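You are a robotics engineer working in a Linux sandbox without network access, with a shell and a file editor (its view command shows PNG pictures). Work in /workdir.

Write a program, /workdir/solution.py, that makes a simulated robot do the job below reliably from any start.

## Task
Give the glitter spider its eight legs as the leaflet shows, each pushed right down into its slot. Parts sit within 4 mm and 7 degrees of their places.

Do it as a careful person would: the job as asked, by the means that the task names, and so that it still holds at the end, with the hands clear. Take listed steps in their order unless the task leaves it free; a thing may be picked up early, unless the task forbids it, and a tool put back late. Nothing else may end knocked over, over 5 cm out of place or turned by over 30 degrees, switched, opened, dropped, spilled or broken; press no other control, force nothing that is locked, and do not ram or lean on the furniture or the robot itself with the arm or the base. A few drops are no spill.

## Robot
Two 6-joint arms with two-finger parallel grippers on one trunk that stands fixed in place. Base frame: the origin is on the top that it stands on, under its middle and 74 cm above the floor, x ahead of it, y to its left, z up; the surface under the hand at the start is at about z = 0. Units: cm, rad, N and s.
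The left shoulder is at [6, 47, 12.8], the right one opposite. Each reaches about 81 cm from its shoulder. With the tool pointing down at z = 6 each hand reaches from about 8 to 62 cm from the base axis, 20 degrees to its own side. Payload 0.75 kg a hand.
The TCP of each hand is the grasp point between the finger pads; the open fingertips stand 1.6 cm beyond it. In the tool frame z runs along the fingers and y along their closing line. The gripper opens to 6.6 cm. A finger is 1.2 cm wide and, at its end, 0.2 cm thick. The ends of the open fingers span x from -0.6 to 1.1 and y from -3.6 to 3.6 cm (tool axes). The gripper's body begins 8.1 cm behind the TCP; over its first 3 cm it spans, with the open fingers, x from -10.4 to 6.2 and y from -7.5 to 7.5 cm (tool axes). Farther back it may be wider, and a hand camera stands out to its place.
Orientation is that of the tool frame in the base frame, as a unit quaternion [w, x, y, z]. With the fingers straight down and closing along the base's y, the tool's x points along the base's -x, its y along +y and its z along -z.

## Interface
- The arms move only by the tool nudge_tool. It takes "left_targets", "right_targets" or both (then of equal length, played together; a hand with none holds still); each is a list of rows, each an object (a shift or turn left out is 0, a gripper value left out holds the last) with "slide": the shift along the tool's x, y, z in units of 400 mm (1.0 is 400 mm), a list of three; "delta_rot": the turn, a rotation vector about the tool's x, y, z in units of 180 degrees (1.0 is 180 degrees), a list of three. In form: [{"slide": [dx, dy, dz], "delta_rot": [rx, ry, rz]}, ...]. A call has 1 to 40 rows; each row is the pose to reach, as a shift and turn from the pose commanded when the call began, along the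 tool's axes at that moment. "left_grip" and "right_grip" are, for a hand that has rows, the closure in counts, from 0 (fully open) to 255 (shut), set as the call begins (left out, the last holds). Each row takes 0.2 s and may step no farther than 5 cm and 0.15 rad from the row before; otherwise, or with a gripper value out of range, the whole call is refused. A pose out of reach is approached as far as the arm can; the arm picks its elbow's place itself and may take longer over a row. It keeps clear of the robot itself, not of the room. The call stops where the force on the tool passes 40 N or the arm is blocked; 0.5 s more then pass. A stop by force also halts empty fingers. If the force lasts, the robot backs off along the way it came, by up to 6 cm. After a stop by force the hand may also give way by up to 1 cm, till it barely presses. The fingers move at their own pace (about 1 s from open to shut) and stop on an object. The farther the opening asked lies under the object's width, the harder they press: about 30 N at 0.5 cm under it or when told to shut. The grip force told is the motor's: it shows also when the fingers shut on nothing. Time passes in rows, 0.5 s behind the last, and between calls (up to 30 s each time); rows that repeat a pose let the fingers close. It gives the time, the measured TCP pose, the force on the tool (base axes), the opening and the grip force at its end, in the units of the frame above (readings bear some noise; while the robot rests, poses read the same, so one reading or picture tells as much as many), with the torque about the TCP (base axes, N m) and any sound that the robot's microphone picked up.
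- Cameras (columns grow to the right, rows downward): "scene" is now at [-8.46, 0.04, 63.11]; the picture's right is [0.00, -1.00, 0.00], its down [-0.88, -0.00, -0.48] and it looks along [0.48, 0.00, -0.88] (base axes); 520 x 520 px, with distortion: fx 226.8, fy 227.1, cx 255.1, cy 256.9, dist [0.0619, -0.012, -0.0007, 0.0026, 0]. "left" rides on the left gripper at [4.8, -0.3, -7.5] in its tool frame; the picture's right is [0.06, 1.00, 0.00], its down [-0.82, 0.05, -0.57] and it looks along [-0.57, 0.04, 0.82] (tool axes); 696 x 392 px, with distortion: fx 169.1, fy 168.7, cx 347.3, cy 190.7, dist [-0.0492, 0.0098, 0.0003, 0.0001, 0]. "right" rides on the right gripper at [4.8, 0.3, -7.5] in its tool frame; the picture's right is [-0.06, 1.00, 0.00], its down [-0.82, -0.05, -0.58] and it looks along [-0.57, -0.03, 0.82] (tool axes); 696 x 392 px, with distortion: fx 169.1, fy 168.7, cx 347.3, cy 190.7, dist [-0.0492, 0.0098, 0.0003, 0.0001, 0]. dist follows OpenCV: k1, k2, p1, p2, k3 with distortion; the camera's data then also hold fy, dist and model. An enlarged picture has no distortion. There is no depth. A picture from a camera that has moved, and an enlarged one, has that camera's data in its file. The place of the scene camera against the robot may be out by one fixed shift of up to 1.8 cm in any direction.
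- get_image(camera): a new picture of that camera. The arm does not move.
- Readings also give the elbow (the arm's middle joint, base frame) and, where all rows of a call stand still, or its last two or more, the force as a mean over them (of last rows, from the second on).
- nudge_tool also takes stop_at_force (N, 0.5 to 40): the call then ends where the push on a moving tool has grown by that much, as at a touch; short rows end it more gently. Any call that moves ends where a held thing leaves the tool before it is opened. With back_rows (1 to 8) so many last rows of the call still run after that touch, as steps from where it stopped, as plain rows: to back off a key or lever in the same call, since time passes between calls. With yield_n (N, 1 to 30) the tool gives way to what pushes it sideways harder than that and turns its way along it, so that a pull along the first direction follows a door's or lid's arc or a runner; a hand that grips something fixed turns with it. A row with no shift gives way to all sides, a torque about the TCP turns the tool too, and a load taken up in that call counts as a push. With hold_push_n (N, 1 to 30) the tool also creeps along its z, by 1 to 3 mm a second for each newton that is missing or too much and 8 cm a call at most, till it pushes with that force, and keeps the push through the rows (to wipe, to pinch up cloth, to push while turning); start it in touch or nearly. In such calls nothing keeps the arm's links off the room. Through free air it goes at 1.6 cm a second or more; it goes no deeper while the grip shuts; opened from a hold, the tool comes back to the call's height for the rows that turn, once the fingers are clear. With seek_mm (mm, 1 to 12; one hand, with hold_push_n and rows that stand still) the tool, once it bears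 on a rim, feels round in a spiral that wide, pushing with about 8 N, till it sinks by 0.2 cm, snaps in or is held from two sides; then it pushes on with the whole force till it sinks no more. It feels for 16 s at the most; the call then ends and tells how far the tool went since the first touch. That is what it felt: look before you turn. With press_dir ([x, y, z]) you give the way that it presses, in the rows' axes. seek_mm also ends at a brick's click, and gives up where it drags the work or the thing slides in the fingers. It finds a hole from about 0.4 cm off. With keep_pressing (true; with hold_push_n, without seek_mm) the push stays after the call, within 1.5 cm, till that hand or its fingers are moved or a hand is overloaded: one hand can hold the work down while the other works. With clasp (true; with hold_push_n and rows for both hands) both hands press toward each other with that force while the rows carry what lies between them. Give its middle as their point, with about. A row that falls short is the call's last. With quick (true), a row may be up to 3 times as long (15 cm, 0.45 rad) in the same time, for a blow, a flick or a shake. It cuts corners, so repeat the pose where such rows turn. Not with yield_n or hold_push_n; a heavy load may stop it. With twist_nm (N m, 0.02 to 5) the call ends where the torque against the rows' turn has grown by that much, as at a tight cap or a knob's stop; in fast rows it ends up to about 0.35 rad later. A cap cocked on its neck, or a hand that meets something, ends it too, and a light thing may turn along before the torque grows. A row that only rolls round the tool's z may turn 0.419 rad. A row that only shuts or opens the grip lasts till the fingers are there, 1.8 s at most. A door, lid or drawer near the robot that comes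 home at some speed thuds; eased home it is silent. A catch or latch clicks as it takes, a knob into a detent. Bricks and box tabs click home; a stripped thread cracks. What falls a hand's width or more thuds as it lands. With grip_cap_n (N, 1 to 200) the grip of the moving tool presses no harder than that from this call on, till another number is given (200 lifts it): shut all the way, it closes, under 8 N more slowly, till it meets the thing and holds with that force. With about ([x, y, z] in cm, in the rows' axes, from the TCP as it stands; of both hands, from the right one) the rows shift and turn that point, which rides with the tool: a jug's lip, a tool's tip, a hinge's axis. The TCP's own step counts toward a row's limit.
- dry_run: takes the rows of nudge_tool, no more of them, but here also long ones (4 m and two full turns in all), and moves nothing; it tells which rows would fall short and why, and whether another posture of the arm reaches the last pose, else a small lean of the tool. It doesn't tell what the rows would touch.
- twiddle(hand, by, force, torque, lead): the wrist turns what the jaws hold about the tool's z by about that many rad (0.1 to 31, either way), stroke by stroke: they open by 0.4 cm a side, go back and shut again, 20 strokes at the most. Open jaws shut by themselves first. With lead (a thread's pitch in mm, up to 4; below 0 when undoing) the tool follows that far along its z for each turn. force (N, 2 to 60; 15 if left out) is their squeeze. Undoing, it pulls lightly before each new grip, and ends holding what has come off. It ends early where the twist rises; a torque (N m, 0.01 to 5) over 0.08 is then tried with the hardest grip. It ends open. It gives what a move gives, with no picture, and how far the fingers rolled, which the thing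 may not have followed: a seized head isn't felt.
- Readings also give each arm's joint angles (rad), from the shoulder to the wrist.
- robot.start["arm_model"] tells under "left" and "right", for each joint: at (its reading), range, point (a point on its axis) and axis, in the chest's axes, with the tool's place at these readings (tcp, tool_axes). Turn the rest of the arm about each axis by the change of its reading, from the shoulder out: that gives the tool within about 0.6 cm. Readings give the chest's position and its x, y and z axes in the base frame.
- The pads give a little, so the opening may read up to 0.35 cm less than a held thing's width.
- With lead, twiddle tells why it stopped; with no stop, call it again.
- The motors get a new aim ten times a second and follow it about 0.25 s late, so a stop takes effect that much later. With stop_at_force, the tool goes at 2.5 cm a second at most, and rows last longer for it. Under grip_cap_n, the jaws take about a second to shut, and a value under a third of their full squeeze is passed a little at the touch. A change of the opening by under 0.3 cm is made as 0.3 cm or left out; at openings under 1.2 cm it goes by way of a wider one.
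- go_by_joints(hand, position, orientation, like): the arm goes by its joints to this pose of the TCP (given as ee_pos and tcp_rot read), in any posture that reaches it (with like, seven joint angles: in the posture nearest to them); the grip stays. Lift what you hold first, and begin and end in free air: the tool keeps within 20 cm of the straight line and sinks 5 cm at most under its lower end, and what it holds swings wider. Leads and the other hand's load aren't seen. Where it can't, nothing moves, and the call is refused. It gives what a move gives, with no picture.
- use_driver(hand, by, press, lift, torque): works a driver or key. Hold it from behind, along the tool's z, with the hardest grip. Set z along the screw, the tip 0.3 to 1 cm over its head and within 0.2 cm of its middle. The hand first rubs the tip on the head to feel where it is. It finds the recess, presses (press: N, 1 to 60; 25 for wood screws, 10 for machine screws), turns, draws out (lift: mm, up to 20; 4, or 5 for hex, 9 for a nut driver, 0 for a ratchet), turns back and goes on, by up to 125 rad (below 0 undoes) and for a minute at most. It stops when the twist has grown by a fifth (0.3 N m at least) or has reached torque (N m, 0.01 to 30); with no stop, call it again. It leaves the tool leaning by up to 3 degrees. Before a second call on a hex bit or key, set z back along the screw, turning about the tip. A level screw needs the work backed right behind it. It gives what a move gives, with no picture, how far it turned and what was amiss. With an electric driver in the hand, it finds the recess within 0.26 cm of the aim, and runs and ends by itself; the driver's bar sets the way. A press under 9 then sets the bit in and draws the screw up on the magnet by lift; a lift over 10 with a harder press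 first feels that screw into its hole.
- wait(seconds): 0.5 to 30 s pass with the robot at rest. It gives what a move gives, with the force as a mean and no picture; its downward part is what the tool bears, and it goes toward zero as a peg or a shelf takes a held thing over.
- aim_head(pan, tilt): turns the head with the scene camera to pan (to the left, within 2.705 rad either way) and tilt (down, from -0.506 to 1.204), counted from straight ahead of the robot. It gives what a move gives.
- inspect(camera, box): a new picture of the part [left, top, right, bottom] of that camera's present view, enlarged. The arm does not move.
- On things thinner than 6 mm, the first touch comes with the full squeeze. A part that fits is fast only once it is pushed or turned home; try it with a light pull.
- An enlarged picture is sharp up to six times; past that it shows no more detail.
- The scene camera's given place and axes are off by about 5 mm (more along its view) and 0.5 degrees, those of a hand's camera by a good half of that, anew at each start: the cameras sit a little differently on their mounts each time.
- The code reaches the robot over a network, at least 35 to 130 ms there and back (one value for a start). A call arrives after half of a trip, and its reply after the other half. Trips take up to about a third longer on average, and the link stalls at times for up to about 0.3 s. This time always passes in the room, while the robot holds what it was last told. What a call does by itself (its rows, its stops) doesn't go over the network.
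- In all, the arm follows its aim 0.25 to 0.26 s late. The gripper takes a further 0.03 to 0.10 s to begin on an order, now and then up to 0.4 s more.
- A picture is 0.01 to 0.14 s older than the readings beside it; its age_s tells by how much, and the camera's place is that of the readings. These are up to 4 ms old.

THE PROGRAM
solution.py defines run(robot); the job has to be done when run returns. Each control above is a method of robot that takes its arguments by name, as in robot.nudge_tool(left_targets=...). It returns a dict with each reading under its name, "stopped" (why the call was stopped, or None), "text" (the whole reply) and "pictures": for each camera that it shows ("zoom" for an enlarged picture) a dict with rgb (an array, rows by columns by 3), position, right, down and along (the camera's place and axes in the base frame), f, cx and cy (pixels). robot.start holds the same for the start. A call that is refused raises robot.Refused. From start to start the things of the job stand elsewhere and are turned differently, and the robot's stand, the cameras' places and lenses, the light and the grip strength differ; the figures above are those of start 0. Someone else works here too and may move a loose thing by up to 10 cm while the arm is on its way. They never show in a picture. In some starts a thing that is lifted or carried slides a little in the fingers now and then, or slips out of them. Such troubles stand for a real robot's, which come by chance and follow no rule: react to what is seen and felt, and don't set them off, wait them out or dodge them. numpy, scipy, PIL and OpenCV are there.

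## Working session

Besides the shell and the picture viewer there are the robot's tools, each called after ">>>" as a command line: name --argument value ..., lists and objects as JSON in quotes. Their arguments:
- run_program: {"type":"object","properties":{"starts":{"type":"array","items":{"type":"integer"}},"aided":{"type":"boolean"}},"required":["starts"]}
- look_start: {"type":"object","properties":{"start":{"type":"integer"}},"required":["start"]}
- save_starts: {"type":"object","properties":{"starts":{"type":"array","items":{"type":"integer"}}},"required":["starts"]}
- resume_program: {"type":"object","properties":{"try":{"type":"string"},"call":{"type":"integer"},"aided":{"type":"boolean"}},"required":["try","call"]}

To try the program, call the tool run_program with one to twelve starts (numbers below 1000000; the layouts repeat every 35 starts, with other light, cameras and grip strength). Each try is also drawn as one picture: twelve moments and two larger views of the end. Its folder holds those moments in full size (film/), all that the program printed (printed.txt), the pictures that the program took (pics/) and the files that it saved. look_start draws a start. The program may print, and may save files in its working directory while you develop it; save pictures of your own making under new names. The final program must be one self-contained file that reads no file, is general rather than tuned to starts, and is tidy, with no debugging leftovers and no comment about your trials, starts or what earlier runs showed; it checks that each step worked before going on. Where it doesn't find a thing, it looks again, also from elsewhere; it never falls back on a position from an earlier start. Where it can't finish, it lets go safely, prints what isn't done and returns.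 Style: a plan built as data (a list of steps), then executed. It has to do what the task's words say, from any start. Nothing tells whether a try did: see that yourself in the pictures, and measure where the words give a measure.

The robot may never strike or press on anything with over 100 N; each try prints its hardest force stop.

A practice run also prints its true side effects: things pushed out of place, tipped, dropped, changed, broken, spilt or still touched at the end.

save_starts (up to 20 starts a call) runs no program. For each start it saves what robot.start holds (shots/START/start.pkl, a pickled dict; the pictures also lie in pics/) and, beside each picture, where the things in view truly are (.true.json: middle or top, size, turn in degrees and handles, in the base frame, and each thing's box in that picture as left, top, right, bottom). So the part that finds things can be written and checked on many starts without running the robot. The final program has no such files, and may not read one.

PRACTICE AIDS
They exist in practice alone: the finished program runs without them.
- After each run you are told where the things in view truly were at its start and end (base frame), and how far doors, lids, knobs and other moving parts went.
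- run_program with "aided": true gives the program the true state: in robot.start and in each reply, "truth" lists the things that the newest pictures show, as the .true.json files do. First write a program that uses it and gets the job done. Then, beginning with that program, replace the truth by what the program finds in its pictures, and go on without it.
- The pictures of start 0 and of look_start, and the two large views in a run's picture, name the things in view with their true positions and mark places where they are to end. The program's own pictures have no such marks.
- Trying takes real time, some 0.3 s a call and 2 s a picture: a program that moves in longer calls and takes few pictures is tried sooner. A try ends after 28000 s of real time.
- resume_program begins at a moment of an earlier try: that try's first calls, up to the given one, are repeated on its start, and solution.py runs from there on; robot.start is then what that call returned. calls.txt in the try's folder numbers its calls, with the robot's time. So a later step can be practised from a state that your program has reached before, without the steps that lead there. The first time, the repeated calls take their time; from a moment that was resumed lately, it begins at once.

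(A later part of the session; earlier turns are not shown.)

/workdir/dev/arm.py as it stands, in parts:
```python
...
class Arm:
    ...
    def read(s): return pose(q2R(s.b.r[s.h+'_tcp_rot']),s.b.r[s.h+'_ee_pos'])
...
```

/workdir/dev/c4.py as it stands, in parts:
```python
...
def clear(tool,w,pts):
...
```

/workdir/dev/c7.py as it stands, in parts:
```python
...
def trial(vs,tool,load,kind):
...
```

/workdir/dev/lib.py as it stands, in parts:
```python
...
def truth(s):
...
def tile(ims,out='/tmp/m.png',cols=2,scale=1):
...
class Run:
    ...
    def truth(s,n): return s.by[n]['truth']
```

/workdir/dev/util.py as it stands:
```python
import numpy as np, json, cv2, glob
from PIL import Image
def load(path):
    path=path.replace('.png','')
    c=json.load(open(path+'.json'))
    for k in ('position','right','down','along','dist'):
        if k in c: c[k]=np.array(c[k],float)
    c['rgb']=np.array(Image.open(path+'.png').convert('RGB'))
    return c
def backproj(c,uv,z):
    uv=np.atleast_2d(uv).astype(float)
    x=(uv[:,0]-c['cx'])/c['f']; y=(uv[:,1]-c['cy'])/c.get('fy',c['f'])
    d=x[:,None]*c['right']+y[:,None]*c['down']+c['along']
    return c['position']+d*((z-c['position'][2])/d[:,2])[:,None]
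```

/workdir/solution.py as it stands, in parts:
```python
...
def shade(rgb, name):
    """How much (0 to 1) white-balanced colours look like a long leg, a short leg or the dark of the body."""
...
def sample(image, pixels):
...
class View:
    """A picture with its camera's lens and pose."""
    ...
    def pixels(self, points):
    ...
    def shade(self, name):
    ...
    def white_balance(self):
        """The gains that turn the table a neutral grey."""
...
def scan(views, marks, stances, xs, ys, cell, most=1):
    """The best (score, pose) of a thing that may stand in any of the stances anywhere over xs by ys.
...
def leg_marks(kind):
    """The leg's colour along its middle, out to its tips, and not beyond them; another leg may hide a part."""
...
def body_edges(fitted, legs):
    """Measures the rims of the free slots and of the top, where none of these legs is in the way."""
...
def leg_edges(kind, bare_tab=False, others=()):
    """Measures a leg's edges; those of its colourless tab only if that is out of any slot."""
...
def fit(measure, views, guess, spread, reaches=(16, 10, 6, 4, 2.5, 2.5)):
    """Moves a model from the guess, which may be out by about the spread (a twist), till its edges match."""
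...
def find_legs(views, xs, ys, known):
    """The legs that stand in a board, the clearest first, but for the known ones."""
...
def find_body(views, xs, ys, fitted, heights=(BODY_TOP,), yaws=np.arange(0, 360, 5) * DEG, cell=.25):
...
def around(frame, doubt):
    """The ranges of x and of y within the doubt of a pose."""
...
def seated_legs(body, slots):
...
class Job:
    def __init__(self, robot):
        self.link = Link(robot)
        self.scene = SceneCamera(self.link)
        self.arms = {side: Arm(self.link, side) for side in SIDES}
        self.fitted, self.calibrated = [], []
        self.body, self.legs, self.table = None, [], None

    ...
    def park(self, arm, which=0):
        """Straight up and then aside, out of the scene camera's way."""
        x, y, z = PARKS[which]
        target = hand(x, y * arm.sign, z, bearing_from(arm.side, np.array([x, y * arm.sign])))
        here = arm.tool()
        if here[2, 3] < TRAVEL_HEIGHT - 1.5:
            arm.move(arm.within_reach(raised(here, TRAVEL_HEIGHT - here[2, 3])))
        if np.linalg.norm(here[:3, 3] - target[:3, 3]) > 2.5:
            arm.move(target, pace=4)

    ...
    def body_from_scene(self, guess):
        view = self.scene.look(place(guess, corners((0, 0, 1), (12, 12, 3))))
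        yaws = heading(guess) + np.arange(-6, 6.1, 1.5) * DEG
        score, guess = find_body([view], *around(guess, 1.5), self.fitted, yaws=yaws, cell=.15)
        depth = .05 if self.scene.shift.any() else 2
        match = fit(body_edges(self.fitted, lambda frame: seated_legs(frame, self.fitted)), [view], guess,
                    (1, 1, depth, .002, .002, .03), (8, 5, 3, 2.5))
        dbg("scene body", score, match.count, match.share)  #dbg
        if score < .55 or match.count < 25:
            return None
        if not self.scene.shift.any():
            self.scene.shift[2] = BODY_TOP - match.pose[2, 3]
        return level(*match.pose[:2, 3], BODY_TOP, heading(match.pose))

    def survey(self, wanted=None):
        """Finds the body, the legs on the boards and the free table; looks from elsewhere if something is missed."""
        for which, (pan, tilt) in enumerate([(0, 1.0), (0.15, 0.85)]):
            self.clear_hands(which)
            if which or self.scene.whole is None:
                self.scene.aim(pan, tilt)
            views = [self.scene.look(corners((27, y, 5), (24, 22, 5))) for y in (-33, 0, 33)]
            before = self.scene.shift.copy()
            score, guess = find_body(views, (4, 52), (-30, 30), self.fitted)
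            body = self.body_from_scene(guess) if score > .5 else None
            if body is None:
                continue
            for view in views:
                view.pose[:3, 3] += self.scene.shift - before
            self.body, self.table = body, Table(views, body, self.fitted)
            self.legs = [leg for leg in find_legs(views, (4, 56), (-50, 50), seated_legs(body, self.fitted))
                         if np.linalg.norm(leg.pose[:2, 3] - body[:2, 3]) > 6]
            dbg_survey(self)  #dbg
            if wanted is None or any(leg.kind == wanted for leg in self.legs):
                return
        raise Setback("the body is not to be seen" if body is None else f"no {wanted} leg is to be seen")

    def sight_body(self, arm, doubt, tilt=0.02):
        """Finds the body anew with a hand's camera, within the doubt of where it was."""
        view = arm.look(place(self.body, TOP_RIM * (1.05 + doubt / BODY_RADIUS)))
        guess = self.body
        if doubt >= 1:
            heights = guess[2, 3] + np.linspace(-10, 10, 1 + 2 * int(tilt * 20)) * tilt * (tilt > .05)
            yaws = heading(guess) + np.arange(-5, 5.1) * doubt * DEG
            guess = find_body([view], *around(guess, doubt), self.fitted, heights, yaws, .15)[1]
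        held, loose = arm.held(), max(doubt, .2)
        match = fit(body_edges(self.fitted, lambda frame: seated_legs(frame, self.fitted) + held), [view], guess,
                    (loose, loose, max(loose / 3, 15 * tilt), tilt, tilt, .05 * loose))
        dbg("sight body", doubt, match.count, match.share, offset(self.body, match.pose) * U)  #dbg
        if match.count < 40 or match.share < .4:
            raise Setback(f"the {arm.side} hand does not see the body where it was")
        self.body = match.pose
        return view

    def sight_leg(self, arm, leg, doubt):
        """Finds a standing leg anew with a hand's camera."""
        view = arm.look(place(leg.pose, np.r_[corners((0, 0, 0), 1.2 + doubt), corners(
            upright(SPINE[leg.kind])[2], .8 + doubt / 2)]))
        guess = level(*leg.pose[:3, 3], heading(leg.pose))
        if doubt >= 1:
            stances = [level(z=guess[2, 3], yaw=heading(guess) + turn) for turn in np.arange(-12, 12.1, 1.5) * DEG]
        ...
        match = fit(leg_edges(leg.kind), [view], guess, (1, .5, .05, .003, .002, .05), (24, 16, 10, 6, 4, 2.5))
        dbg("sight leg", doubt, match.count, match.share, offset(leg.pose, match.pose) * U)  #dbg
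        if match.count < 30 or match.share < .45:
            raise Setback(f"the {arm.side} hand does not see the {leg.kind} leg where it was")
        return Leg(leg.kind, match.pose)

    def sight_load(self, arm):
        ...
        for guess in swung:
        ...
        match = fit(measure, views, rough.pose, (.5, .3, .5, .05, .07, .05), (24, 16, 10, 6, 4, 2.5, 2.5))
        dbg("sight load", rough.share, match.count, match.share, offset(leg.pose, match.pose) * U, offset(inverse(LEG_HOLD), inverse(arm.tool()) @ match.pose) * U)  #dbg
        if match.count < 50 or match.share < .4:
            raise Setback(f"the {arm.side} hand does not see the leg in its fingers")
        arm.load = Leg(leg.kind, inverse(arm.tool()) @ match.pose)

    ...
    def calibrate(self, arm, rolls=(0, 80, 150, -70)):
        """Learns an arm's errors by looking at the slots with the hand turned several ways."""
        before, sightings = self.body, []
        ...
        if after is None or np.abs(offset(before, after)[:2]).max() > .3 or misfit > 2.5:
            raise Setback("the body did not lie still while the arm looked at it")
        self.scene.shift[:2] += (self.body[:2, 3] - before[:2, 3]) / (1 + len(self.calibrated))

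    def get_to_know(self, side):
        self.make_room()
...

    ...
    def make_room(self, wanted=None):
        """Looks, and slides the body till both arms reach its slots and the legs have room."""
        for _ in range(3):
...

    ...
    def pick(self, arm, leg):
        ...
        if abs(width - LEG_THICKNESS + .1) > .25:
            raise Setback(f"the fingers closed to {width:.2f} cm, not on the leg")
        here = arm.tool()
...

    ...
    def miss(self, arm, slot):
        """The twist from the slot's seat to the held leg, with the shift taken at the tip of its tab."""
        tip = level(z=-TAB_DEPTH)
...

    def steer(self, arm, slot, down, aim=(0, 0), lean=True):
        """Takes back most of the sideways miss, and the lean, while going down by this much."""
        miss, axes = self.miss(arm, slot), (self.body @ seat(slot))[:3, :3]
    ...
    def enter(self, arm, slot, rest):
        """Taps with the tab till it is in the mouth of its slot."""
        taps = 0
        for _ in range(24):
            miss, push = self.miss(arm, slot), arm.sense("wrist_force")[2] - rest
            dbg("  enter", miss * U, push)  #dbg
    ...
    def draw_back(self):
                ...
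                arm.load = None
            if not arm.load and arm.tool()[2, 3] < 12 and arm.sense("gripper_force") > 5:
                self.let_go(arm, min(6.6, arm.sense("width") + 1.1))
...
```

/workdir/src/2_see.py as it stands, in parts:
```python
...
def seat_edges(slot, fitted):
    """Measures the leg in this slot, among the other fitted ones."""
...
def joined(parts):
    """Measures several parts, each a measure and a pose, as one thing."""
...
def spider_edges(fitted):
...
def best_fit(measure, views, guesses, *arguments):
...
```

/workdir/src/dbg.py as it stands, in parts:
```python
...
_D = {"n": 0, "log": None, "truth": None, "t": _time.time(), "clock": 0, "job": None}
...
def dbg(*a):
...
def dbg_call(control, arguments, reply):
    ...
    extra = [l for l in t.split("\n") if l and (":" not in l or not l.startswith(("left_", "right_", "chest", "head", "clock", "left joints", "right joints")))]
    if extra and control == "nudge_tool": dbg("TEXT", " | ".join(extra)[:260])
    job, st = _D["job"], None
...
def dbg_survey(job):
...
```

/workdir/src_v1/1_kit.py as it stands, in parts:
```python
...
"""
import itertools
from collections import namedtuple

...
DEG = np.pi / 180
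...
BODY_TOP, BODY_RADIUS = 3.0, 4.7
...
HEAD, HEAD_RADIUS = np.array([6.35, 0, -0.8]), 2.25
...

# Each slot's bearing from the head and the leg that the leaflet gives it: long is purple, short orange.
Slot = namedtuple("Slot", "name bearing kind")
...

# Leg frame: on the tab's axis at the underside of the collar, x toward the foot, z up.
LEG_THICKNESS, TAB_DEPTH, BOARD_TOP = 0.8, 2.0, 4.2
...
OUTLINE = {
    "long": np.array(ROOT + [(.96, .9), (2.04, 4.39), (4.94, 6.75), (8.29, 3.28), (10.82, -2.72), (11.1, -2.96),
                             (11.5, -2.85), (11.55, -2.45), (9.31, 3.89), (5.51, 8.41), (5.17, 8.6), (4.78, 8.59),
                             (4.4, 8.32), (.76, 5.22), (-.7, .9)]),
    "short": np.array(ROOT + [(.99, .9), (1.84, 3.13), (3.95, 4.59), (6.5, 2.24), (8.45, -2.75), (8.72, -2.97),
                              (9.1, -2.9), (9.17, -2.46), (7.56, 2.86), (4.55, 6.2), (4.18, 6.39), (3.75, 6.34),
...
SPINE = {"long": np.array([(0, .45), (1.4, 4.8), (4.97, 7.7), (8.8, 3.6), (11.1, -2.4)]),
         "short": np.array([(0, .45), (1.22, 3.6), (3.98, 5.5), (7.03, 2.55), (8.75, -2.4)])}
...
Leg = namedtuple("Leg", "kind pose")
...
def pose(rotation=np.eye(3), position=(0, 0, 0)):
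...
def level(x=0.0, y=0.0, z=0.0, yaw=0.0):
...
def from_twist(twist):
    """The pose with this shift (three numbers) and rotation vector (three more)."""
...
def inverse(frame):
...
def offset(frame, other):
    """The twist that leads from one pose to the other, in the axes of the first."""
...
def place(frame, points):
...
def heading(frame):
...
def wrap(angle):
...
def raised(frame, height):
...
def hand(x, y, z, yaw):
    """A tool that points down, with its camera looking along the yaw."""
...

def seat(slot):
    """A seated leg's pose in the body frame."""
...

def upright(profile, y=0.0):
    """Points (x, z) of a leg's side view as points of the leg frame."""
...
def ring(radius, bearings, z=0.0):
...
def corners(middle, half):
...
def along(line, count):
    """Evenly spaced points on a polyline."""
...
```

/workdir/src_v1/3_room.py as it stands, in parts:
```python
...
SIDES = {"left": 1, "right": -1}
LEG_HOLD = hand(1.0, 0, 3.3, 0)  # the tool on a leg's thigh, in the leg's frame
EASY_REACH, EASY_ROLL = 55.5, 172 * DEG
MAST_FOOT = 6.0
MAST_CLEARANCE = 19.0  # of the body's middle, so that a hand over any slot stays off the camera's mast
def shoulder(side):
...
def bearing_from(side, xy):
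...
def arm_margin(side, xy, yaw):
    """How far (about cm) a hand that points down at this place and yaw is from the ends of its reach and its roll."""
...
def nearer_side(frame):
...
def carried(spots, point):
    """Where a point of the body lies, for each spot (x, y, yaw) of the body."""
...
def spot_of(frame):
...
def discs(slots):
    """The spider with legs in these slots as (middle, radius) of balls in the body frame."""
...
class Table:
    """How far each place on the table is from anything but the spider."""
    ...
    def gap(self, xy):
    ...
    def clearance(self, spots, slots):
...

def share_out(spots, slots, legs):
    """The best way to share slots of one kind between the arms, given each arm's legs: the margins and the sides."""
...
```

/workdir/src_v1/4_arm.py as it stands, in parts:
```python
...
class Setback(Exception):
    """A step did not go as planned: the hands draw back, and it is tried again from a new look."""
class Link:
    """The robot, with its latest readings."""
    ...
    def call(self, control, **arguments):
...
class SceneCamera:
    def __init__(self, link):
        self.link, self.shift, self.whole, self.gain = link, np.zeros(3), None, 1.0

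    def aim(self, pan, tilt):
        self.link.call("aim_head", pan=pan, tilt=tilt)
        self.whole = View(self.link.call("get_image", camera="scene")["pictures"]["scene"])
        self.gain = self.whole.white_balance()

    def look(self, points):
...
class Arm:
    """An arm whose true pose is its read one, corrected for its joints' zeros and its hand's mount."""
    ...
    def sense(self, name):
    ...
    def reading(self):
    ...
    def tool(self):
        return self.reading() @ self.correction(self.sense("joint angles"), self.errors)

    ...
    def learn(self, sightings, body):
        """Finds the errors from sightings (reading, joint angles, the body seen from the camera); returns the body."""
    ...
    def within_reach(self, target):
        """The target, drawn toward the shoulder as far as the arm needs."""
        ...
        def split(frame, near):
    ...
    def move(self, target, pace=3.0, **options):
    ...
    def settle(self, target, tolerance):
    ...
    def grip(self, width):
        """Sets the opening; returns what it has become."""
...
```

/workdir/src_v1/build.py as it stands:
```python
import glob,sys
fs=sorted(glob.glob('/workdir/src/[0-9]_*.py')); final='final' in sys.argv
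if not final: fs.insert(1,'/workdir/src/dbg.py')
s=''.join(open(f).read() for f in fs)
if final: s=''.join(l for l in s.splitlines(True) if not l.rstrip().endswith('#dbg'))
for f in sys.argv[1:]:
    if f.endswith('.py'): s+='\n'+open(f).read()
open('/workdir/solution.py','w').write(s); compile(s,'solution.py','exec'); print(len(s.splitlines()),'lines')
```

```bash
cd /workdir && cp -r src src_v2 && python3 - <<'E'
s=open('src/1_kit.py').read()
a=s.index("# Each slot's bearing"); b=s.index("# Leg frame:")
s=s[:a]+'''# Each slot's bearing from the head, the leg that the leaflet gives it (long is purple, short orange), and
# the place (x, z) on that leg's thigh for the tool: as low as the leg's neighbour leaves room for the fingers.
Slot = namedtuple("Slot", "name bearing kind thigh")
SLOTS = [Slot(f"{row} {side}", sign * bearing * DEG, kind, thigh)
         for row, bearing, kind, thigh in (("rear", 140, "long", (.85, 4.0)), ("third", 107, "short", (1.65, 5.3)),
                                           ("second", 73, "short", (1.2, 4.5)), ("front", 40, "long", (1.05, 4.6)))
         for side, sign in (("left", 1), ("right", -1))]

'''+s[b:]
s=s.replace('''def seat(slot):''','''def pitched(angle, point=(0, 0, 0)):
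    """A turn about the y axis through a point; it takes a leg's foot down."""
    return level(*point) @ from_twist((0, 0, 0, 0, angle, 0)) @ inverse(level(*point))


def seat(slot):''')
s=s.replace('''def upright(profile''','''def thigh_hold(slot):
    """The tool on the thigh of the leg for this slot, in the leg's frame."""
    return hand(slot.thigh[0], 0, slot.thigh[1], 0)


def upright(profile''')
open('src/1_kit.py','w').write(s)

s=open('src/3_room.py').read()
s=s.replace('''LEG_HOLD = hand(1.0, 0, 3.3, 0)  # the tool on a leg's thigh, in the leg's frame
''','')
a=s.index("def share_out(")
s=s[:a]+'''class Planner:
    """Chooses the body's place and the arm for each slot; the holder's side has the next slot's leg in hand."""

    def __init__(self, table, fitted, legs, holder):
        self.table, self.fitted, self.legs, self.holder = table, fitted, legs, holder
        self.empty = [slot for slot in SLOTS if slot not in fitted]

    def share_out(self, spots, kind):
        """For each spot, the best way to share the empty slots of a kind between the arms: margins and sides."""
        slots = [slot for slot in self.empty if slot.kind == kind]
        supply = [nearer_side(leg.pose) for leg in self.legs if leg.kind == kind]
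        ways = [way for way in itertools.product(SIDES, repeat=len(slots))
                if slots[0] != self.empty[0] or self.holder in (None, way[0])]
        lacks = [sum(max(0, way.count(side) - supply.count(side)) for side in SIDES) for way in ways]
        ways = [way for way, lack in zip(ways, lacks) if lack == min(lacks)]
        margin = {(side, slot): arm_margin(side, carried(spots, (seat(slot) @ thigh_hold(slot))[:2, 3]),
                                           spots[:, 2] + slot.bearing) for side in SIDES for slot in slots}
        margins = np.array([[margin[side, slot] for side, slot in zip(way, slots)] for way in ways])
        worth = margins.min(1) + 0.01 * margins.mean(1)
        return worth.max(0), [ways[index] for index in worth.argmax(0)]

    def next_side(self, here):
        return self.share_out(here[None], self.empty[0].kind)[1][0][0]

    def ease(self, spots):
        """The least margin, of room and of reach, that the rest of the job has with the body at each spot."""
        margins = [self.table.clearance(spots, SLOTS), np.linalg.norm(spots[:, :2], axis=1) - MAST_CLEARANCE]
        return np.min(margins + [self.share_out(spots, kind)[0] for kind in {slot.kind for slot in self.empty}], 0)

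    def better_spots(self, here):
        """Spots with more ease to which the body can slide straight, the best first."""
        spots = np.array(list(itertools.product(np.arange(16, 36, .5), np.arange(-14, 14.1, .5),
                                                here[2] + np.arange(-60, 61, 7.5) * DEG)))
        gain = np.minimum(self.ease(spots), 3.5) - self.ease(here[None])
        worth = gain - .03 * np.linalg.norm(spots[:, :2] - here[:2], axis=1) - .01 * np.abs(spots[:, 2] - here[2]) / DEG
        least = min(self.table.clearance(here[None], self.fitted)[0] - .3, 1.0)
        for index in np.argsort(-worth)[:3000]:
            way = np.linspace(here, spots[index], 30)
            if gain[index] > 0.7 and self.table.clearance(way, self.fitted).min() >= least:
                yield spots[index]

    def free_stance(self, side, body, near):
        """A level pose on the free table where this arm can stand a leg, if possible near the given pose."""
        spots = np.array(list(itertools.product(np.arange(6, 50.), np.arange(-38, 38.1), np.arange(0, 360, 15) * DEG)))
        margins = [np.linalg.norm(carried(spots, (x, 0)), axis=1) - 17 for x in (-3, 11)]
        for x, room in ((-3, 4), (1.5, 4.5), (6, 3), (11, 2.5)):
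            xy = carried(spots, (x, 0))
            margins += [self.table.gap(xy) - room, xy[:, 0] - 3]
            margins += [np.linalg.norm(xy - place(body, middle)[:2], axis=1) - radius - room
                        for middle, radius in discs(self.fitted)]
            if x > 0:
                margins += [arm_margin(side, xy, spots[:, 2]) - 4, np.linalg.norm(xy - shoulder(side), axis=1) - 22]
        effort = np.linalg.norm(spots[:, :2] - near[:2, 3], axis=1) + 5 * np.abs(wrap(spots[:, 2] - heading(near)))
        x, y, yaw = spots[np.argmax(np.minimum(np.min(margins, 0), 1.5) - .02 * effort)]
        dbg("stance", x, y, yaw / DEG, np.min(margins, 0).max())  #dbg
        return level(x, y, 0, yaw)


'''
open('src/3_room.py','w').write(s)
E
cat > src/5_job.py <<'E'
# ---------------------------------------------------------------------------------------- the job

TRAVEL_HEIGHT = 25.0  # of the tool: a held leg's foot then passes over the legs on the boards
PARKS = [(24, 36, 27), (13, 31, 30)]
FINGERTIP = level(z=1.5)
TOP_RIM = ring(BODY_RADIUS, np.arange(12) * 30 * DEG)
ATTEMPTS = 8


def swing(load):
    """How far a leg's foot has swung down in the fingers."""
    return np.arctan2(load.pose[2, 0], -load.pose[0, 0])


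def hull(leg):
    return place(leg.pose, np.r_[upright(OUTLINE[leg.kind], -1), upright(OUTLINE[leg.kind], 1)])


class Job:
    def __init__(self, robot):
        self.link = Link(robot)
        self.scene = SceneCamera(self.link)
        self.arms = {side: Arm(self.link, side) for side in SIDES}
        self.fitted, self.calibrated = [], []
        self.body, self.legs, self.planner = None, [], None

    def holder(self):
        return next((arm for arm in self.arms.values() if arm.load), None)

    # Looking

    def rise(self, arm):
        here = arm.tool()
        if here[2, 3] < TRAVEL_HEIGHT - 1.5:
            arm.move(raised(here, min(6, TRAVEL_HEIGHT - here[2, 3])), pace=2)
            arm.move(arm.within_reach(raised(here, TRAVEL_HEIGHT - here[2, 3])))

    def park(self, arm, which=0):
        """Straight up and then aside, out of the scene camera's way."""
        x, y, z = PARKS[which]
        target = hand(x, y * arm.sign, z, bearing_from(arm.side, np.array([x, y * arm.sign])))
        self.rise(arm)
        if np.linalg.norm(arm.tool()[:3, 3] - target[:3, 3]) > 2.5:
            arm.move(target, pace=4)

    def sight_spider(self, guess):
        """The body's pose near the guess, or None, and the scene camera's picture of it."""
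        view = self.scene.look(place(guess, np.r_[TOP_RIM * 3.2 - (0, 0, 3), TOP_RIM * 2.2 + (0, 0, 9)]))
        yaws = heading(guess) + np.arange(-6, 6.1, 1.5) * DEG
        score, guess = find_body([view], *around(guess, 1.5), self.fitted, yaws=yaws, cell=.15)
        depth = .05 if self.scene.shift.any() else 2
        match = fit(spider_edges(self.fitted), [view], guess, (1, 1, depth, .002, .002, .03), (8, 5, 3, 2.5))
        dbg("scene body", score, match.count, match.share)  #dbg
        if score < .5 or match.count < 25 or match.share < .4:
            return None, view
        if not self.scene.shift.any():
            self.scene.shift[2] = BODY_TOP - match.pose[2, 3]
        return level(*match.pose[:2, 3], BODY_TOP, heading(match.pose)), view

    def survey(self):
        """Finds the body, the loose legs and the free table; looks from elsewhere if something is missed."""
        holder, best = self.holder(), None
        for which, (pan, tilt) in enumerate([(0, 1.0), (0.15, 0.85)]):
            for arm in self.arms.values():
                self.park(arm, which)
            self.scene.aim(pan, tilt)
            views = [self.scene.look(corners((27, y, 5), (24, 22, 5))) for y in (-33, 0, 33)]
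            before = self.scene.shift.copy()
            score, guess = find_body(views, (4, 52), (-30, 30), self.fitted)
            body = self.sight_spider(guess)[0] if score > .45 else None
            if body is None:
                continue
            for view in views:
                view.pose[:3, 3] += self.scene.shift - before
            held = holder.held() if holder else []
            legs = [leg for leg in find_legs(views, (4, 56), (-50, 50), seated_legs(body, self.fitted) + held)
                    if np.linalg.norm(leg.pose[:2, 3] - body[:2, 3]) > 6]
            if best is None or len(legs) >= len(self.legs):
                best, self.body, self.legs = which, body, legs
                self.planner = Planner(Table(views, body, self.fitted), self.fitted, legs + held,
                                       holder and holder.side)
            dbg_survey(self)  #dbg
            if len(legs + held + self.fitted) >= len(SLOTS):
                break
        if best is None:
            raise Setback("the body is not to be seen")

    def sight_body(self, arm, doubt, tilt=0.02):
        """Finds the body anew with a hand's camera, within the doubt of where it was."""
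        held = arm.held()
        tabs = [place(leg.pose, corners((0, 0, 0), 1.4)) for leg in held if doubt < 1]
        view = arm.look(np.concatenate([place(self.body, TOP_RIM * (1.05 + doubt / BODY_RADIUS))] + tabs))
        guesses, loose = [self.body], max(doubt, .2)
        if doubt >= 1:
            heights = self.body[2, 3] + np.linspace(-10, 10, 1 + 2 * int(tilt * 20)) * tilt * (tilt > .05)
            yaws = heading(self.body) + np.arange(-5, 5.1) * doubt * DEG
            guesses.append(find_body([view], *around(self.body, doubt), self.fitted, heights, yaws, .15)[1])
        match = best_fit(body_edges(self.fitted, held), [view], guesses,
                         (loose, loose, max(loose / 3, 15 * tilt), tilt, tilt, .05 * loose))
        dbg("sight body", doubt, match.count, match.share, offset(self.body, match.pose) * U)  #dbg
        if match.count < 35 or match.share < .45:
            raise Setback(f"the {arm.side} hand does not see the body where it was")
        self.body = match.pose
        return view

    def sight_leg(self, arm, leg, doubt):
        """Finds a standing leg anew with a hand's camera."""
        knee = upright(SPINE[leg.kind])[2]
        view = arm.look(place(leg.pose, np.r_[corners((0, 0, 0), 1.2 + doubt), corners(knee, .8 + doubt / 2)]))
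        guesses = [leg.pose]
        if doubt >= 1:
            stances = [level(yaw=turn) @ pose(leg.pose[:3, :3], (0, 0, leg.pose[2, 3]))
                       for turn in np.arange(-12, 12.1, 1.5) * DEG]
            guesses.append(scan([view], leg_marks(leg.kind), stances, *around(leg.pose, doubt), .12)[0][1])
        match = best_fit(leg_edges(leg.kind), [view], [guess @ level(x) for guess in guesses for x in (0, .6)],
                         (.5, .5, .05, .003, .002, .05), (24, 16, 10, 6, 4, 2.5))
        dbg("sight leg", doubt, match.count, match.share, offset(leg.pose, match.pose) * U)  #dbg
        if match.count < 30 or match.share < .45:
            raise Setback(f"the {arm.side} hand does not see the {leg.kind} leg where it was")
        return Leg(leg.kind, match.pose)

    def sight_load(self, arm, spread=(.08, .1, .3, .02, .1, .02), bare_tab=True, view=None):
        """Measures how the leg lies in the fingers, where it may have slid down or swung about their tips."""
        leg, tip = arm.held()[0], arm.tool() @ FINGERTIP
        on_tip = inverse(tip) @ leg.pose
        measure, reaches = joined([(leg_edges(leg.kind, bare_tab), on_tip)]), (10, 6, 4, 2.5)

        def look(tips):
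            return arm.look(np.concatenate([hull(Leg(leg.kind, frame @ on_tip)) for frame in tips]))

        match = fit(measure, [view or look([tip @ pitched(-.1), tip @ pitched(.2)])], tip, spread, reaches)
        if match.share < .62:
            slips = [tip @ level(z=slide) @ pitched(angle * DEG) for angle in range(-8, 81, 8) for slide in (0, .6, 1.2)]
            views = [look(slips)]
            fits = [fit(measure, views, guess, (.15, .1, .3, .02, .1, .02), reaches) for guess in slips]
            fits = [trial for trial in fits if abs(offset(tip, trial.pose)[0]) < .6] + [match]
            guess = max(fits, key=lambda trial: trial.count * trial.share ** 2).pose
            match = fit(measure, [look([guess])], guess, spread, reaches)
        dbg("sight load", match.count, match.share, offset(tip, match.pose) * U, "swing", swing(Leg(0, inverse(arm.tool()) @ match.pose @ on_tip)) / DEG, dbg_tilt(arm))  #dbg
        if match.count < 25 or match.share < .45:
            raise Setback(f"the {arm.side} hand does not see the leg in its fingers")
        arm.load = Leg(leg.kind, inverse(arm.tool()) @ match.pose @ on_tip)

    # Getting ready

    def calibrate(self, arm, rolls=(0, 80, 150, -70)):
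        """Learns an arm's errors by looking at the slots with the hand turned several ways."""
        before, sightings = self.body, []
        middle = before[:2, 3]
        for roll in rolls:
            yaw = bearing_from(arm.side, middle) + roll * DEG * arm.sign
            arm.move(arm.within_reach(hand(*(middle + 2 * np.array([np.cos(yaw), np.sin(yaw)])), 17, yaw)))
            if not sightings:
                self.sight_body(arm, 4, tilt=.15)
            view = self.sight_body(arm, 1.5 if sightings else .3, tilt=.1)
            sightings.append((arm.reading(), arm.sense("joint angles"), inverse(view.pose) @ self.body))
            self.body, misfit = arm.learn(sightings, before)
        dbg("calibrated", arm.side, misfit, arm.errors[:6] / DEG, arm.errors[6:9], offset(before, self.body) * U)  #dbg
        self.park(arm)
        after = self.sight_spider(before)[0]
        if after is None or np.abs(offset(before, after)[:2]).max() > .3 or misfit > 2.5:
            arm.errors[:] = 0
            raise Setback("the body did not lie still while the arm looked at it")
        self.scene.shift[:2] += (self.body[:2, 3] - before[:2, 3]) / (1 + len(self.calibrated))

    def get_to_know(self, side):
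        self.make_room()
        self.calibrate(self.arms[side])
        self.calibrated.append(side)

    def hold_for_sliding(self, spots):
        """The best way (arm, hold in the body frame, width) for a free hand to slide the body along these spots."""
        holds = [(seat(slot) @ hand(1.6, 0, 5.3, 0), LEG_THICKNESS) for slot in self.fitted]
        if not any(abs(slot.bearing) < 50 * DEG for slot in self.fitted):
            holds += [(hand(HEAD[0], 0, -.3, yaw), 2 * HEAD_RADIUS) for yaw in ((np.pi,) if holds else (0, np.pi))]
        ways = []
        for (hold, width), arm in itertools.product(holds, self.arms.values()):
            xy, yaw = carried(spots, hold[:2, 3]), spots[:, 2] + heading(hold) + np.pi
            roll = np.abs(np.unwrap(wrap(yaw - bearing_from(arm.side, xy)))).max()
            margin = arm_margin(arm.side, xy, yaw).min()
            if not arm.load and margin > -3 and roll < EASY_ROLL:
                ways.append((min(margin, 6) - roll + (arm.side in self.calibrated) + width, arm, hold, width))
        return max(ways, key=lambda way: way[0])[1:] if ways else None

    def make_room(self):
        """Looks, and slides the body till both arms reach its slots and the legs have room."""
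        self.survey()
        for _ in range(3):
            here = spot_of(self.body)
            dbg("ease", self.planner.ease(here[None])[0])  #dbg
            if self.planner.ease(here[None])[0] > (0.3 if self.calibrated else 1.2):
                return
            for spot in itertools.islice(self.planner.better_spots(here), 200):
                way = self.hold_for_sliding(np.linspace(here, spot, 8))
                if way:
                    self.slide_body(*way, level(spot[0], spot[1], BODY_TOP, spot[2]))
                    self.survey()
                    break
            else:
                return

    def take_hold(self, arm, hold, width):
        """Grips the spider at a hold in the body frame, where it is this wide."""
        arm.grip(6.6 if width > 1 else 1.5)
        arm.move(arm.within_reach(raised(self.body @ hold, TRAVEL_HEIGHT - BODY_TOP - hold[2, 3])))
        for height, doubt in ((12 if self.fitted and width > 1 else 9, 2), (4.5, 1)):
            arm.move(arm.within_reach(raised(self.body @ hold, height)), pace=1.5, stop_at_force=20)
            self.sight_body(arm, doubt)
            self.body = level(*self.body[:3, 3], heading(self.body))
            arm.settle(arm.within_reach(raised(self.body @ hold, height)), .2)
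        arm.move(self.body @ hold, pace=.6, stop_at_force=15)
        arm.settle(self.body @ hold, .2)
        if abs(arm.grip(0) - width + .1) > .4:
            raise Setback("the fingers missed the spider")

    def slide_body(self, arm, hold, width, target):
        dbg("slide", arm.side, width, spot_of(self.body) * [1, 1, 57.3], spot_of(target) * [1, 1, 57.3])  #dbg
        if not arm.errors.any():
            shift = self.scene.shift.copy()
            self.calibrate(arm, rolls=(0, 70, -70))
            target = level(*(self.scene.shift - shift)) @ target
        self.take_hold(arm, hold, width)
        end = raised(target, self.body[2, 3] - BODY_TOP) @ hold
        arm.move(raised(end, .2 if width > 1 else 0), pace=.8)
        arm.move(end)
        self.let_go(arm, 6.6 if width > 1 else 1.4)

    # Taking a leg

    def let_go(self, arm, width):
        arm.load = None
        arm.grip(width)
        here = arm.tool()
        for height in (1, 2.5, 6):
            arm.move(raised(here, height), pace=height / 3)

    def fetch(self, slot):
        """The arm for this slot, with a leg for it in hand."""
        self.make_room()
        if self.holder():
            return self.holder()
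        side = self.planner.next_side(spot_of(self.body))
        legs = [leg for leg in self.legs if leg.kind == slot.kind]
        if not legs:
            raise Setback(f"no {slot.kind} leg is to be seen")
        leg = next((leg for leg in legs if nearer_side(leg.pose) == side), legs[0])
        arm, hold = self.arms[nearer_side(leg.pose)], thigh_hold(slot)
        arm.grip(2.8)
        arm.move(arm.within_reach(raised(leg.pose @ hold, TRAVEL_HEIGHT - leg.pose[2, 3] - hold[2, 3])))
        arm.move(raised(leg.pose @ hold, 11.5 - hold[2, 3]), pace=1.5)
        leg = self.sight_leg(arm, leg, 2.5)
        arm.move(raised(leg.pose @ hold, 2), pace=1.5, stop_at_force=20)
        self.draw(arm, leg, hold)
        return arm

    def draw(self, arm, leg, hold):
        """Takes a standing leg that is between the open fingers, and lifts it."""
        leg = self.sight_leg(arm, leg, .5)
        arm.move(leg.pose @ hold, pace=.5)
        arm.settle(leg.pose @ hold, .15)
        dbg("at leg", offset(leg.pose @ hold, arm.tool()) * U)  #dbg
        width = arm.grip(0)
        if abs(width - LEG_THICKNESS + .1) > .25:
            raise Setback(f"the fingers closed to {width:.2f} cm, not on the leg")
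        here = arm.tool()
        arm.load = Leg(leg.kind, inverse(here) @ leg.pose)
        self.sight_load(arm, (.3, .1, .2, .02, .002, .02), bare_tab=False)
        for height in (1, 2, 3):
            arm.move(raised(here, height), pace=.35)
        self.rise(arm)

    def stand(self, arm):
        """Stands the held leg on the free table and loosens the grip: the foot lands first and swings it level."""
        self.rise(arm)
        load = arm.load
        foot = upright(OUTLINE[load.kind])[OUTLINE[load.kind][:, 1].argmin()]
        lean = np.arctan2(foot[2] + TAB_DEPTH, foot[0] + .7)
        stance = self.planner.free_stance(arm.side, self.body, arm.held()[0].pose) @ level(z=2.05) @ pitched(lean)
        tip = (inverse(load.pose) @ FINGERTIP)[:3, 3]
        targets = [hand(*place(stance @ pitched(angle, foot), tip), heading(stance)) @ inverse(FINGERTIP)
                   for angle in np.linspace(max(swing(load) - lean, 0), 0, 5)]
        arm.move(arm.within_reach(raised(targets[0], TRAVEL_HEIGHT - targets[0][2, 3])))
        arm.move(raised(targets[0], 2), pace=1.5)
        for target in targets:
            arm.move(target, pace=.5)
        arm.load = None
        arm.grip(1.3)
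        return Leg(load.kind, stance)

    def has_slipped(self, arm, slot, view=None):
        self.sight_load(arm, view=view)
        slide = offset(thigh_hold(slot) @ FINGERTIP, inverse(arm.load.pose) @ FINGERTIP)[:3]
        return abs(swing(arm.load)) > 10 * DEG or np.linalg.norm(slide) > .7

    # Fitting a leg

    def tool_over(self, arm, slot, height):
        return self.body @ seat(slot) @ level(z=height) @ inverse(arm.load.pose)

    def miss(self, arm, slot):
        """The twist from the slot's seat to the held leg, with the shift taken at the tip of its tab."""
        tip = level(z=-TAB_DEPTH)
        return offset(self.body @ seat(slot) @ tip, arm.held()[0].pose @ tip)

    def steer(self, arm, slot, down, aim=(0, 0), lean=True):
        """Takes back most of the sideways miss, and the lean, while going down by this much."""
        miss, axes = self.miss(arm, slot), (self.body @ seat(slot))[:3, :3]
        way = axes @ np.r_[.7 * (aim - miss[:2]), -down]
        turn = axes @ (-miss[3:] * lean)
        arm.shift(way + np.cross(turn, arm.tool()[:3, 3] - place(arm.held()[0].pose, (0, 0, -TAB_DEPTH))), turn)

    def line_up(self, arm, slot):
        """Brings the tab to just over its slot; gives up if the leg has slipped in the fingers."""
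        for height, doubt in ((16, 3), (7, 1)):
            if self.has_slipped(arm, slot):
                return False
            arm.move(arm.within_reach(self.tool_over(arm, slot, height)))
            self.sight_body(arm, doubt)
        if self.has_slipped(arm, slot):
            return False
        arm.move(self.tool_over(arm, slot, 4.5), pace=1)
        self.steer(arm, slot, .8)
        if self.has_slipped(arm, slot, self.sight_body(arm, .2, tilt=.01)):
            return False
        for _ in range(8):
            miss = self.miss(arm, slot)
            dbg("  hover", miss * U)  #dbg
            if miss[2] < TAB_DEPTH + .65 and np.abs(miss[:2]).max() < .12:
                break
            self.steer(arm, slot, np.clip(miss[2] - TAB_DEPTH - .45, 0, .5), lean=np.abs(miss[3:]).max() > DEG)
        return True

    def enter(self, arm, slot, rest):
        """Taps with the tab till it is in the mouth of its slot."""
        taps = 0
        for _ in range(24):
            miss, push = self.miss(arm, slot), arm.sense("wrist_force")[2] - rest
            dbg("  enter", miss * U, push)  #dbg
            if miss[2] < TAB_DEPTH - .5:
                return True
            taps += push > 6
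            aim = .03 * taps * np.array([np.cos(2.4 * taps), np.sin(2.4 * taps)])
            self.steer(arm, slot, -push / 12 if push > 6 else .35, aim, lean=False)
        return False

    def push_home(self, arm, slot, rest):
        """Goes down till the leg bears firmly, then takes the push off again."""
        for _ in range(12):
            arm.shift([0, 0, -.5])
            height, push = self.miss(arm, slot)[2], arm.sense("wrist_force")[2] - rest
            dbg("  down", self.miss(arm, slot) * U, arm.sense("wrist_force"))  #dbg
            if push > (12 if height < .35 else 20) or height < -.4:
                break
        for _ in range(6):
            push = arm.sense("wrist_force")[2] - rest
            if push < 3:
                break
            arm.shift([0, 0, min(push / 16, 1.2)])
            dbg("  up", self.miss(arm, slot) * U, arm.sense("wrist_force"))  #dbg

    def tab_is_in(self, arm, slot):
        """Whether the held leg stands in its slot; if the camera can't tell, the arm's readings decide."""
        with contextlib.suppress(Setback):
            self.sight_body(arm, .5)
            self.sight_load(arm, bare_tab=False)
        miss = self.miss(arm, slot)
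        dbg("  in?", miss * U)  #dbg
        return miss[2] < TAB_DEPTH - .45 and np.abs(miss[:2]).max() < .6

    def insert(self, arm, slot):
        for _ in range(6):
            if not self.line_up(arm, slot):
                self.draw(arm, self.stand(arm), thigh_hold(slot))
                continue
            rest = arm.sense("wrist_force")[2]
            if self.enter(arm, slot, rest):
                self.push_home(arm, slot, rest)
            if self.tab_is_in(arm, slot):
                self.fitted.append(slot)
                return self.let_go(arm, 1.4)
            arm.move(raised(arm.tool(), 4), pace=.5)
        raise Setback(f"the tab does not go into the {slot.name} slot")

    def press_down(self, slot, in_body):
        """Takes a leg that stands high or askew in its slot, sets it straight and pushes it home."""
        hold = in_body @ hand(1.6, 0, 5.3, 0)
        there = self.body @ hold
        arm = self.arms[max(SIDES, key=lambda side: arm_margin(side, there[:2, 3], heading(there) + np.pi))]
        self.take_hold(arm, hold, LEG_THICKNESS)
        try:
            arm.load = Leg(slot.kind, inverse(arm.tool()) @ self.body @ in_body)
            rest = arm.sense("wrist_force")[2]
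            self.steer(arm, slot, 0)
            self.push_home(arm, slot, rest)
        finally:
            self.let_go(arm, 1.4)

    def check_seats(self):
        """Looks whether each fitted leg is there, straight and right down; pushes one that is not."""
        for arm in self.arms.values():
            self.park(arm)
        body, view = self.sight_spider(self.body)
        if body is None:
            self.survey()
            body, view = self.sight_spider(self.body)
        if body is None:
            raise Setback("the spider is not to be seen")
        self.body = body
        for slot in self.fitted:
            home = body @ seat(slot)
            guesses = [home @ level(z=z) @ pitched(angle) for z, angle in ((0, 0), (.7, 0), (1.2, .1), (1.7, .1))]
            fits = (fit(seat_edges(slot, self.fitted), [view], guess, (.03, .03, .4, .02, .04, .03), (6, 4, 2.5))
                    for guess in guesses)
            match = next((match for match in fits if match.share > .55), None)
            dbg("seat", slot.name, *((match.count, match.share, offset(home, match.pose) * U) if match else ()))  #dbg
            if match is None:
                spine = view.pixels(place(home, upright(along(SPINE[slot.kind], 20))))
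                if sample(view.shade(slot.kind), spine[None]).mean() < .3:
                    self.fitted.remove(slot)
                    raise Setback(f"the {slot.name} leg is not in its slot")
            elif offset(home, match.pose)[2] > .27 or np.linalg.norm(offset(home, match.pose)[3:]) > 5.5 * DEG:
                self.press_down(slot, inverse(body) @ match.pose)
                raise Setback(f"the {slot.name} leg was not right down")

    def add_leg(self, slot):
        for due in SLOTS[:SLOTS.index(slot) + 1]:
            if due not in self.fitted:
                self.insert(self.fetch(due), due)
        self.check_seats()

    # After a setback

    def draw_back(self):
        """Forgets a leg that has left the fingers, and lets go of anything that was not meant to be carried."""
        for arm in self.arms.values():
            if arm.load and arm.sense("width") < .4:
                arm.load = None
            if not arm.load and arm.sense("gripper_force") > 5:
                self.let_go(arm, 6.6 if arm.sense("width") > 2 else 1.4)

    def give_up(self):
        self.draw_back()
        for arm in self.arms.values():
            if arm.load:
                self.stand(arm)
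                self.let_go(arm, 2.8)
            self.park(arm)


PLAN = [("get_to_know", "left"), ("get_to_know", "right")] + [("add_leg", slot) for slot in SLOTS]


def carry_out(job, step, argument):
    for _ in range(ATTEMPTS):
        try:
            job.draw_back()
            getattr(job, step)(argument)
            return True
        except Setback as setback:
            print(f"Setback: {str(setback)[:70]}.")
            dbg("SETBACK", setback)  #dbg
    return False


def run(robot):
    job = Job(robot)
    _D['job'] = job  #dbg
    for step, argument in PLAN:
        dbg("==", step, argument)  #dbg
        if not carry_out(job, step, argument):
            with contextlib.suppress(Setback):
                job.give_up()
            undone = [slot.name for slot in SLOTS if slot not in job.fitted or slot == argument]
            print(f"Not done: the {', '.join(undone)} leg(s).")
            return
    print("All eight legs are in.")
E
python3 - <<'E'
s=open('/workdir/src/1_kit.py').read()
s=s.replace("import itertools\n","import contextlib\nimport itertools\n")
open('/workdir/src/1_kit.py','w').write(s)
s=open('/workdir/src/4_arm.py').read()
s=s.replace('''        self.link, self.shift, self.whole, self.gain = link, np.zeros(3), None, 1.0

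    def aim(self, pan, tilt):
        self.link.call("aim_head", pan=pan, tilt=tilt)
        self.whole = View(self.link.call("get_image", camera="scene")["pictures"]["scene"])
        self.gain = self.whole.white_balance()
''','''        self.link, self.shift = link, np.zeros(3)
        self.aimed, self.whole, self.gain = None, None, 1.0

    def aim(self, pan, tilt):
        if self.aimed != (pan, tilt):
            self.link.call("aim_head", pan=pan, tilt=tilt)
            self.whole = View(self.link.call("get_image", camera="scene")["pictures"]["scene"])
            self.aimed, self.gain = (pan, tilt), self.whole.white_balance()
''')
open('/workdir/src/4_arm.py','w').write(s)
s=open('/workdir/src/dbg.py').read()
s=s.replace('''    if extra and control == "nudge_tool"''','''    extra = [l for l in extra if "so far" not in l]
    if reply.get("truth"): _D["any"] = reply["truth"]
    if extra and control == "nudge_tool"''')
s+='''def dbg_tilt(arm):
    c = place(arm.held()[0].pose, (4.5, 0, 2))
    ts = sorted([t for t in _D.get("any") or [] if "leg" in t["name"]], key=lambda t: np.linalg.norm(np.array(t["centre"]) - c))
    return f"hand {np.degrees(np.arcsin(arm.tool()[2, 0])):.1f} true {ts[0].get('tilt', 0)}" if ts else ""


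'''
open('/workdir/src/dbg.py','w').write(s)
E
python3 src/build.py; grep -n "def dbg" -c solution.py; sed -i 's/^for f in sorted(glob.glob(.\/workdir\/src/dbg=lambda *a:None\n&/' dev/lib.py; head -6 dev/lib.py; cat dev/b5.py
```

```text
1346 lines
4
import glob,time,sys,json
from util import load
from PIL import Image
dbg=lambda *a:None
for f in sorted(glob.glob('/workdir/src/[0-9]_*.py')): exec(compile(open(f).read(),f,'exec'))
np.set_printoptions(precision=2,suppress=True,linewidth=170)
from lib import *
ims=[]
for d in sorted(glob.glob('/workdir/runs/01[01]_start*')):
    s=int(d.split('start')[1]); MB,legs=truth(s); z=sorted(glob.glob(d+'/pics/*_zoom.png')); t=time.time()
    gain=View(load(sorted(glob.glob(d+'/pics/*_scene.png'))[1])).white_balance(); vs=[View(load(f),gain) for f in z[:3]]
    r=scan(vs,body_marks([]),[level(z=3,yaw=a) for a in np.arange(0,360,6)*DEG],(4,52),(-30,30),.25,2)
    best=max((fit(body_edges([],lambda M:[]),[View(load(f),gain)],r[0][1],(2,2,2,.002,.002,.2)) for f in z[4:7]),key=lambda F:F.count)
    sh=MB[:3,3]-best.pose[:3,3]
    for v in vs: v.pose[:3,3]+=sh
    t=time.time(); T=Table(vs,MB,[]); here=spot_of(MB); e0=ease(here[None],T,SLOTS,legs); sp=next(better_spots(here,T,[],legs),here)
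    print(s,here*[1,1,57.3],e0,sp*[1,1,57.3],ease(sp[None],T,SLOTS,legs),T.clearance(sp[None],SLOTS),round(time.time()-t,1))
    im=np.repeat(np.where(T.gaps==0,0,200)[...,None],3,2).astype(np.uint8)
    for spot,sl,col in ((here,[],(0,0,255)),(sp,SLOTS,(255,0,0))):
        for m,r in discs(sl):
            p=(carried(spot[None],m)[0]-(-4,-44))/.25; cv2.circle(im,(int(p[1]),int(p[0])),int(r/.25),col,1)
    ims.append(im[::-1,::-1])
tile(ims,cols=5,scale=.7)
```

```bash
cd /workdir/dev && cat > b6.py <<'E'
from lib import *
ims=[]; ST=[]
def dbg(*a): ST.append(a[-1])
for d in sorted(glob.glob('/workdir/runs/01[01]_start*')):
    s=int(d.split('start')[1]); MB,legs=truth(s); z=sorted(glob.glob(d+'/pics/*_zoom.png')); t=time.time()
    gain=View(load(sorted(glob.glob(d+'/pics/*_scene.png'))[1])).white_balance(); vs=[View(load(f),gain) for f in z[:3]]
    sc,g=find_body(vs,(4,52),(-30,30),[])
    best=max((fit(body_edges([]),[View(load(f),gain)],g,(2,2,2,.002,.002,.2)) for f in z[4:7]),key=lambda F:F.count)
    sh=MB[:3,3]-best.pose[:3,3]
    for v in vs: v.pose[:3,3]+=sh
    f=find_legs(vs,(4,56),(-50,50),[])
    e=np.array([min((offset(l.pose,F.pose) for l in legs if l.kind==F.kind),key=lambda o:np.linalg.norm(o)) for F in f])
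    T=Table(vs,MB,[]); here=spot_of(MB); P=Planner(T,[],f,None); sp=next(P.better_spots(here),here); B=level(sp[0],sp[1],3,sp[2])
    P=Planner(T,SLOTS[:7],f,None); ST.clear(); t=time.time(); st=[P.free_stance(side,B,B) for side in SIDES]
    print(s,round(sc,2),len(f),np.abs(e).max(0)[[0,1,5]]*[1,1,57],np.array(ST),round(time.time()-t,1))
    im=np.repeat(np.where(T.gaps==0,0,200)[...,None],3,2).astype(np.uint8)
    px=lambda p:tuple(int(v) for v in ((p[:2]-(-4,-44))/.25)[::-1])
    for m,r in discs(SLOTS): cv2.circle(im,px(place(B,m)),int(r/.25),(255,0,0),1)
    for M in st: cv2.line(im,px(M[:3,3]),px(place(M,(11,0,0))),(0,0,255),2); cv2.circle(im,px(M[:3,3]),6,(0,0,255),2)
    ims.append(im[::-1,::-1])
tile(ims,cols=5,scale=.8)
E
time python3 b6.py
```

```text
35 0.88 8 [0.32 0.36 0.68] [] 1.7
36 0.95 8 [0.19 0.25 0.99] [] 1.6
37 0.92 8 [0.23 0.53 0.79] [] 1.6
38 0.92 8 [0.36 0.24 0.8 ] [] 1.6
42 0.95 8 [0.23 0.24 0.45] [] 1.6
44 0.9 8 [0.24 0.31 0.89] [] 1.6
49 0.91 8 [0.27 0.28 0.95] [] 1.7
51 0.92 8 [0.43 0.46 0.65] [] 1.6
53 0.89 8 [0.33 0.23 1.23] [] 1.6
56 0.93 8 [0.48 0.41 1.12] [] 1.6
59 0.94 8 [0.16 0.21 0.91] [] 1.7
60 0.94 8 [0.15 0.22 0.65] [] 1.6
61 0.94 8 [0.28 0.19 0.71] [] 1.7
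65 0.93 8 [0.27 0.28 0.34] [] 1.7
69 0.93 8 [0.59 0.58 1.91] [] 1.7
real	1m17.392s
user	1m14.104s
sys	0m5.361s
```

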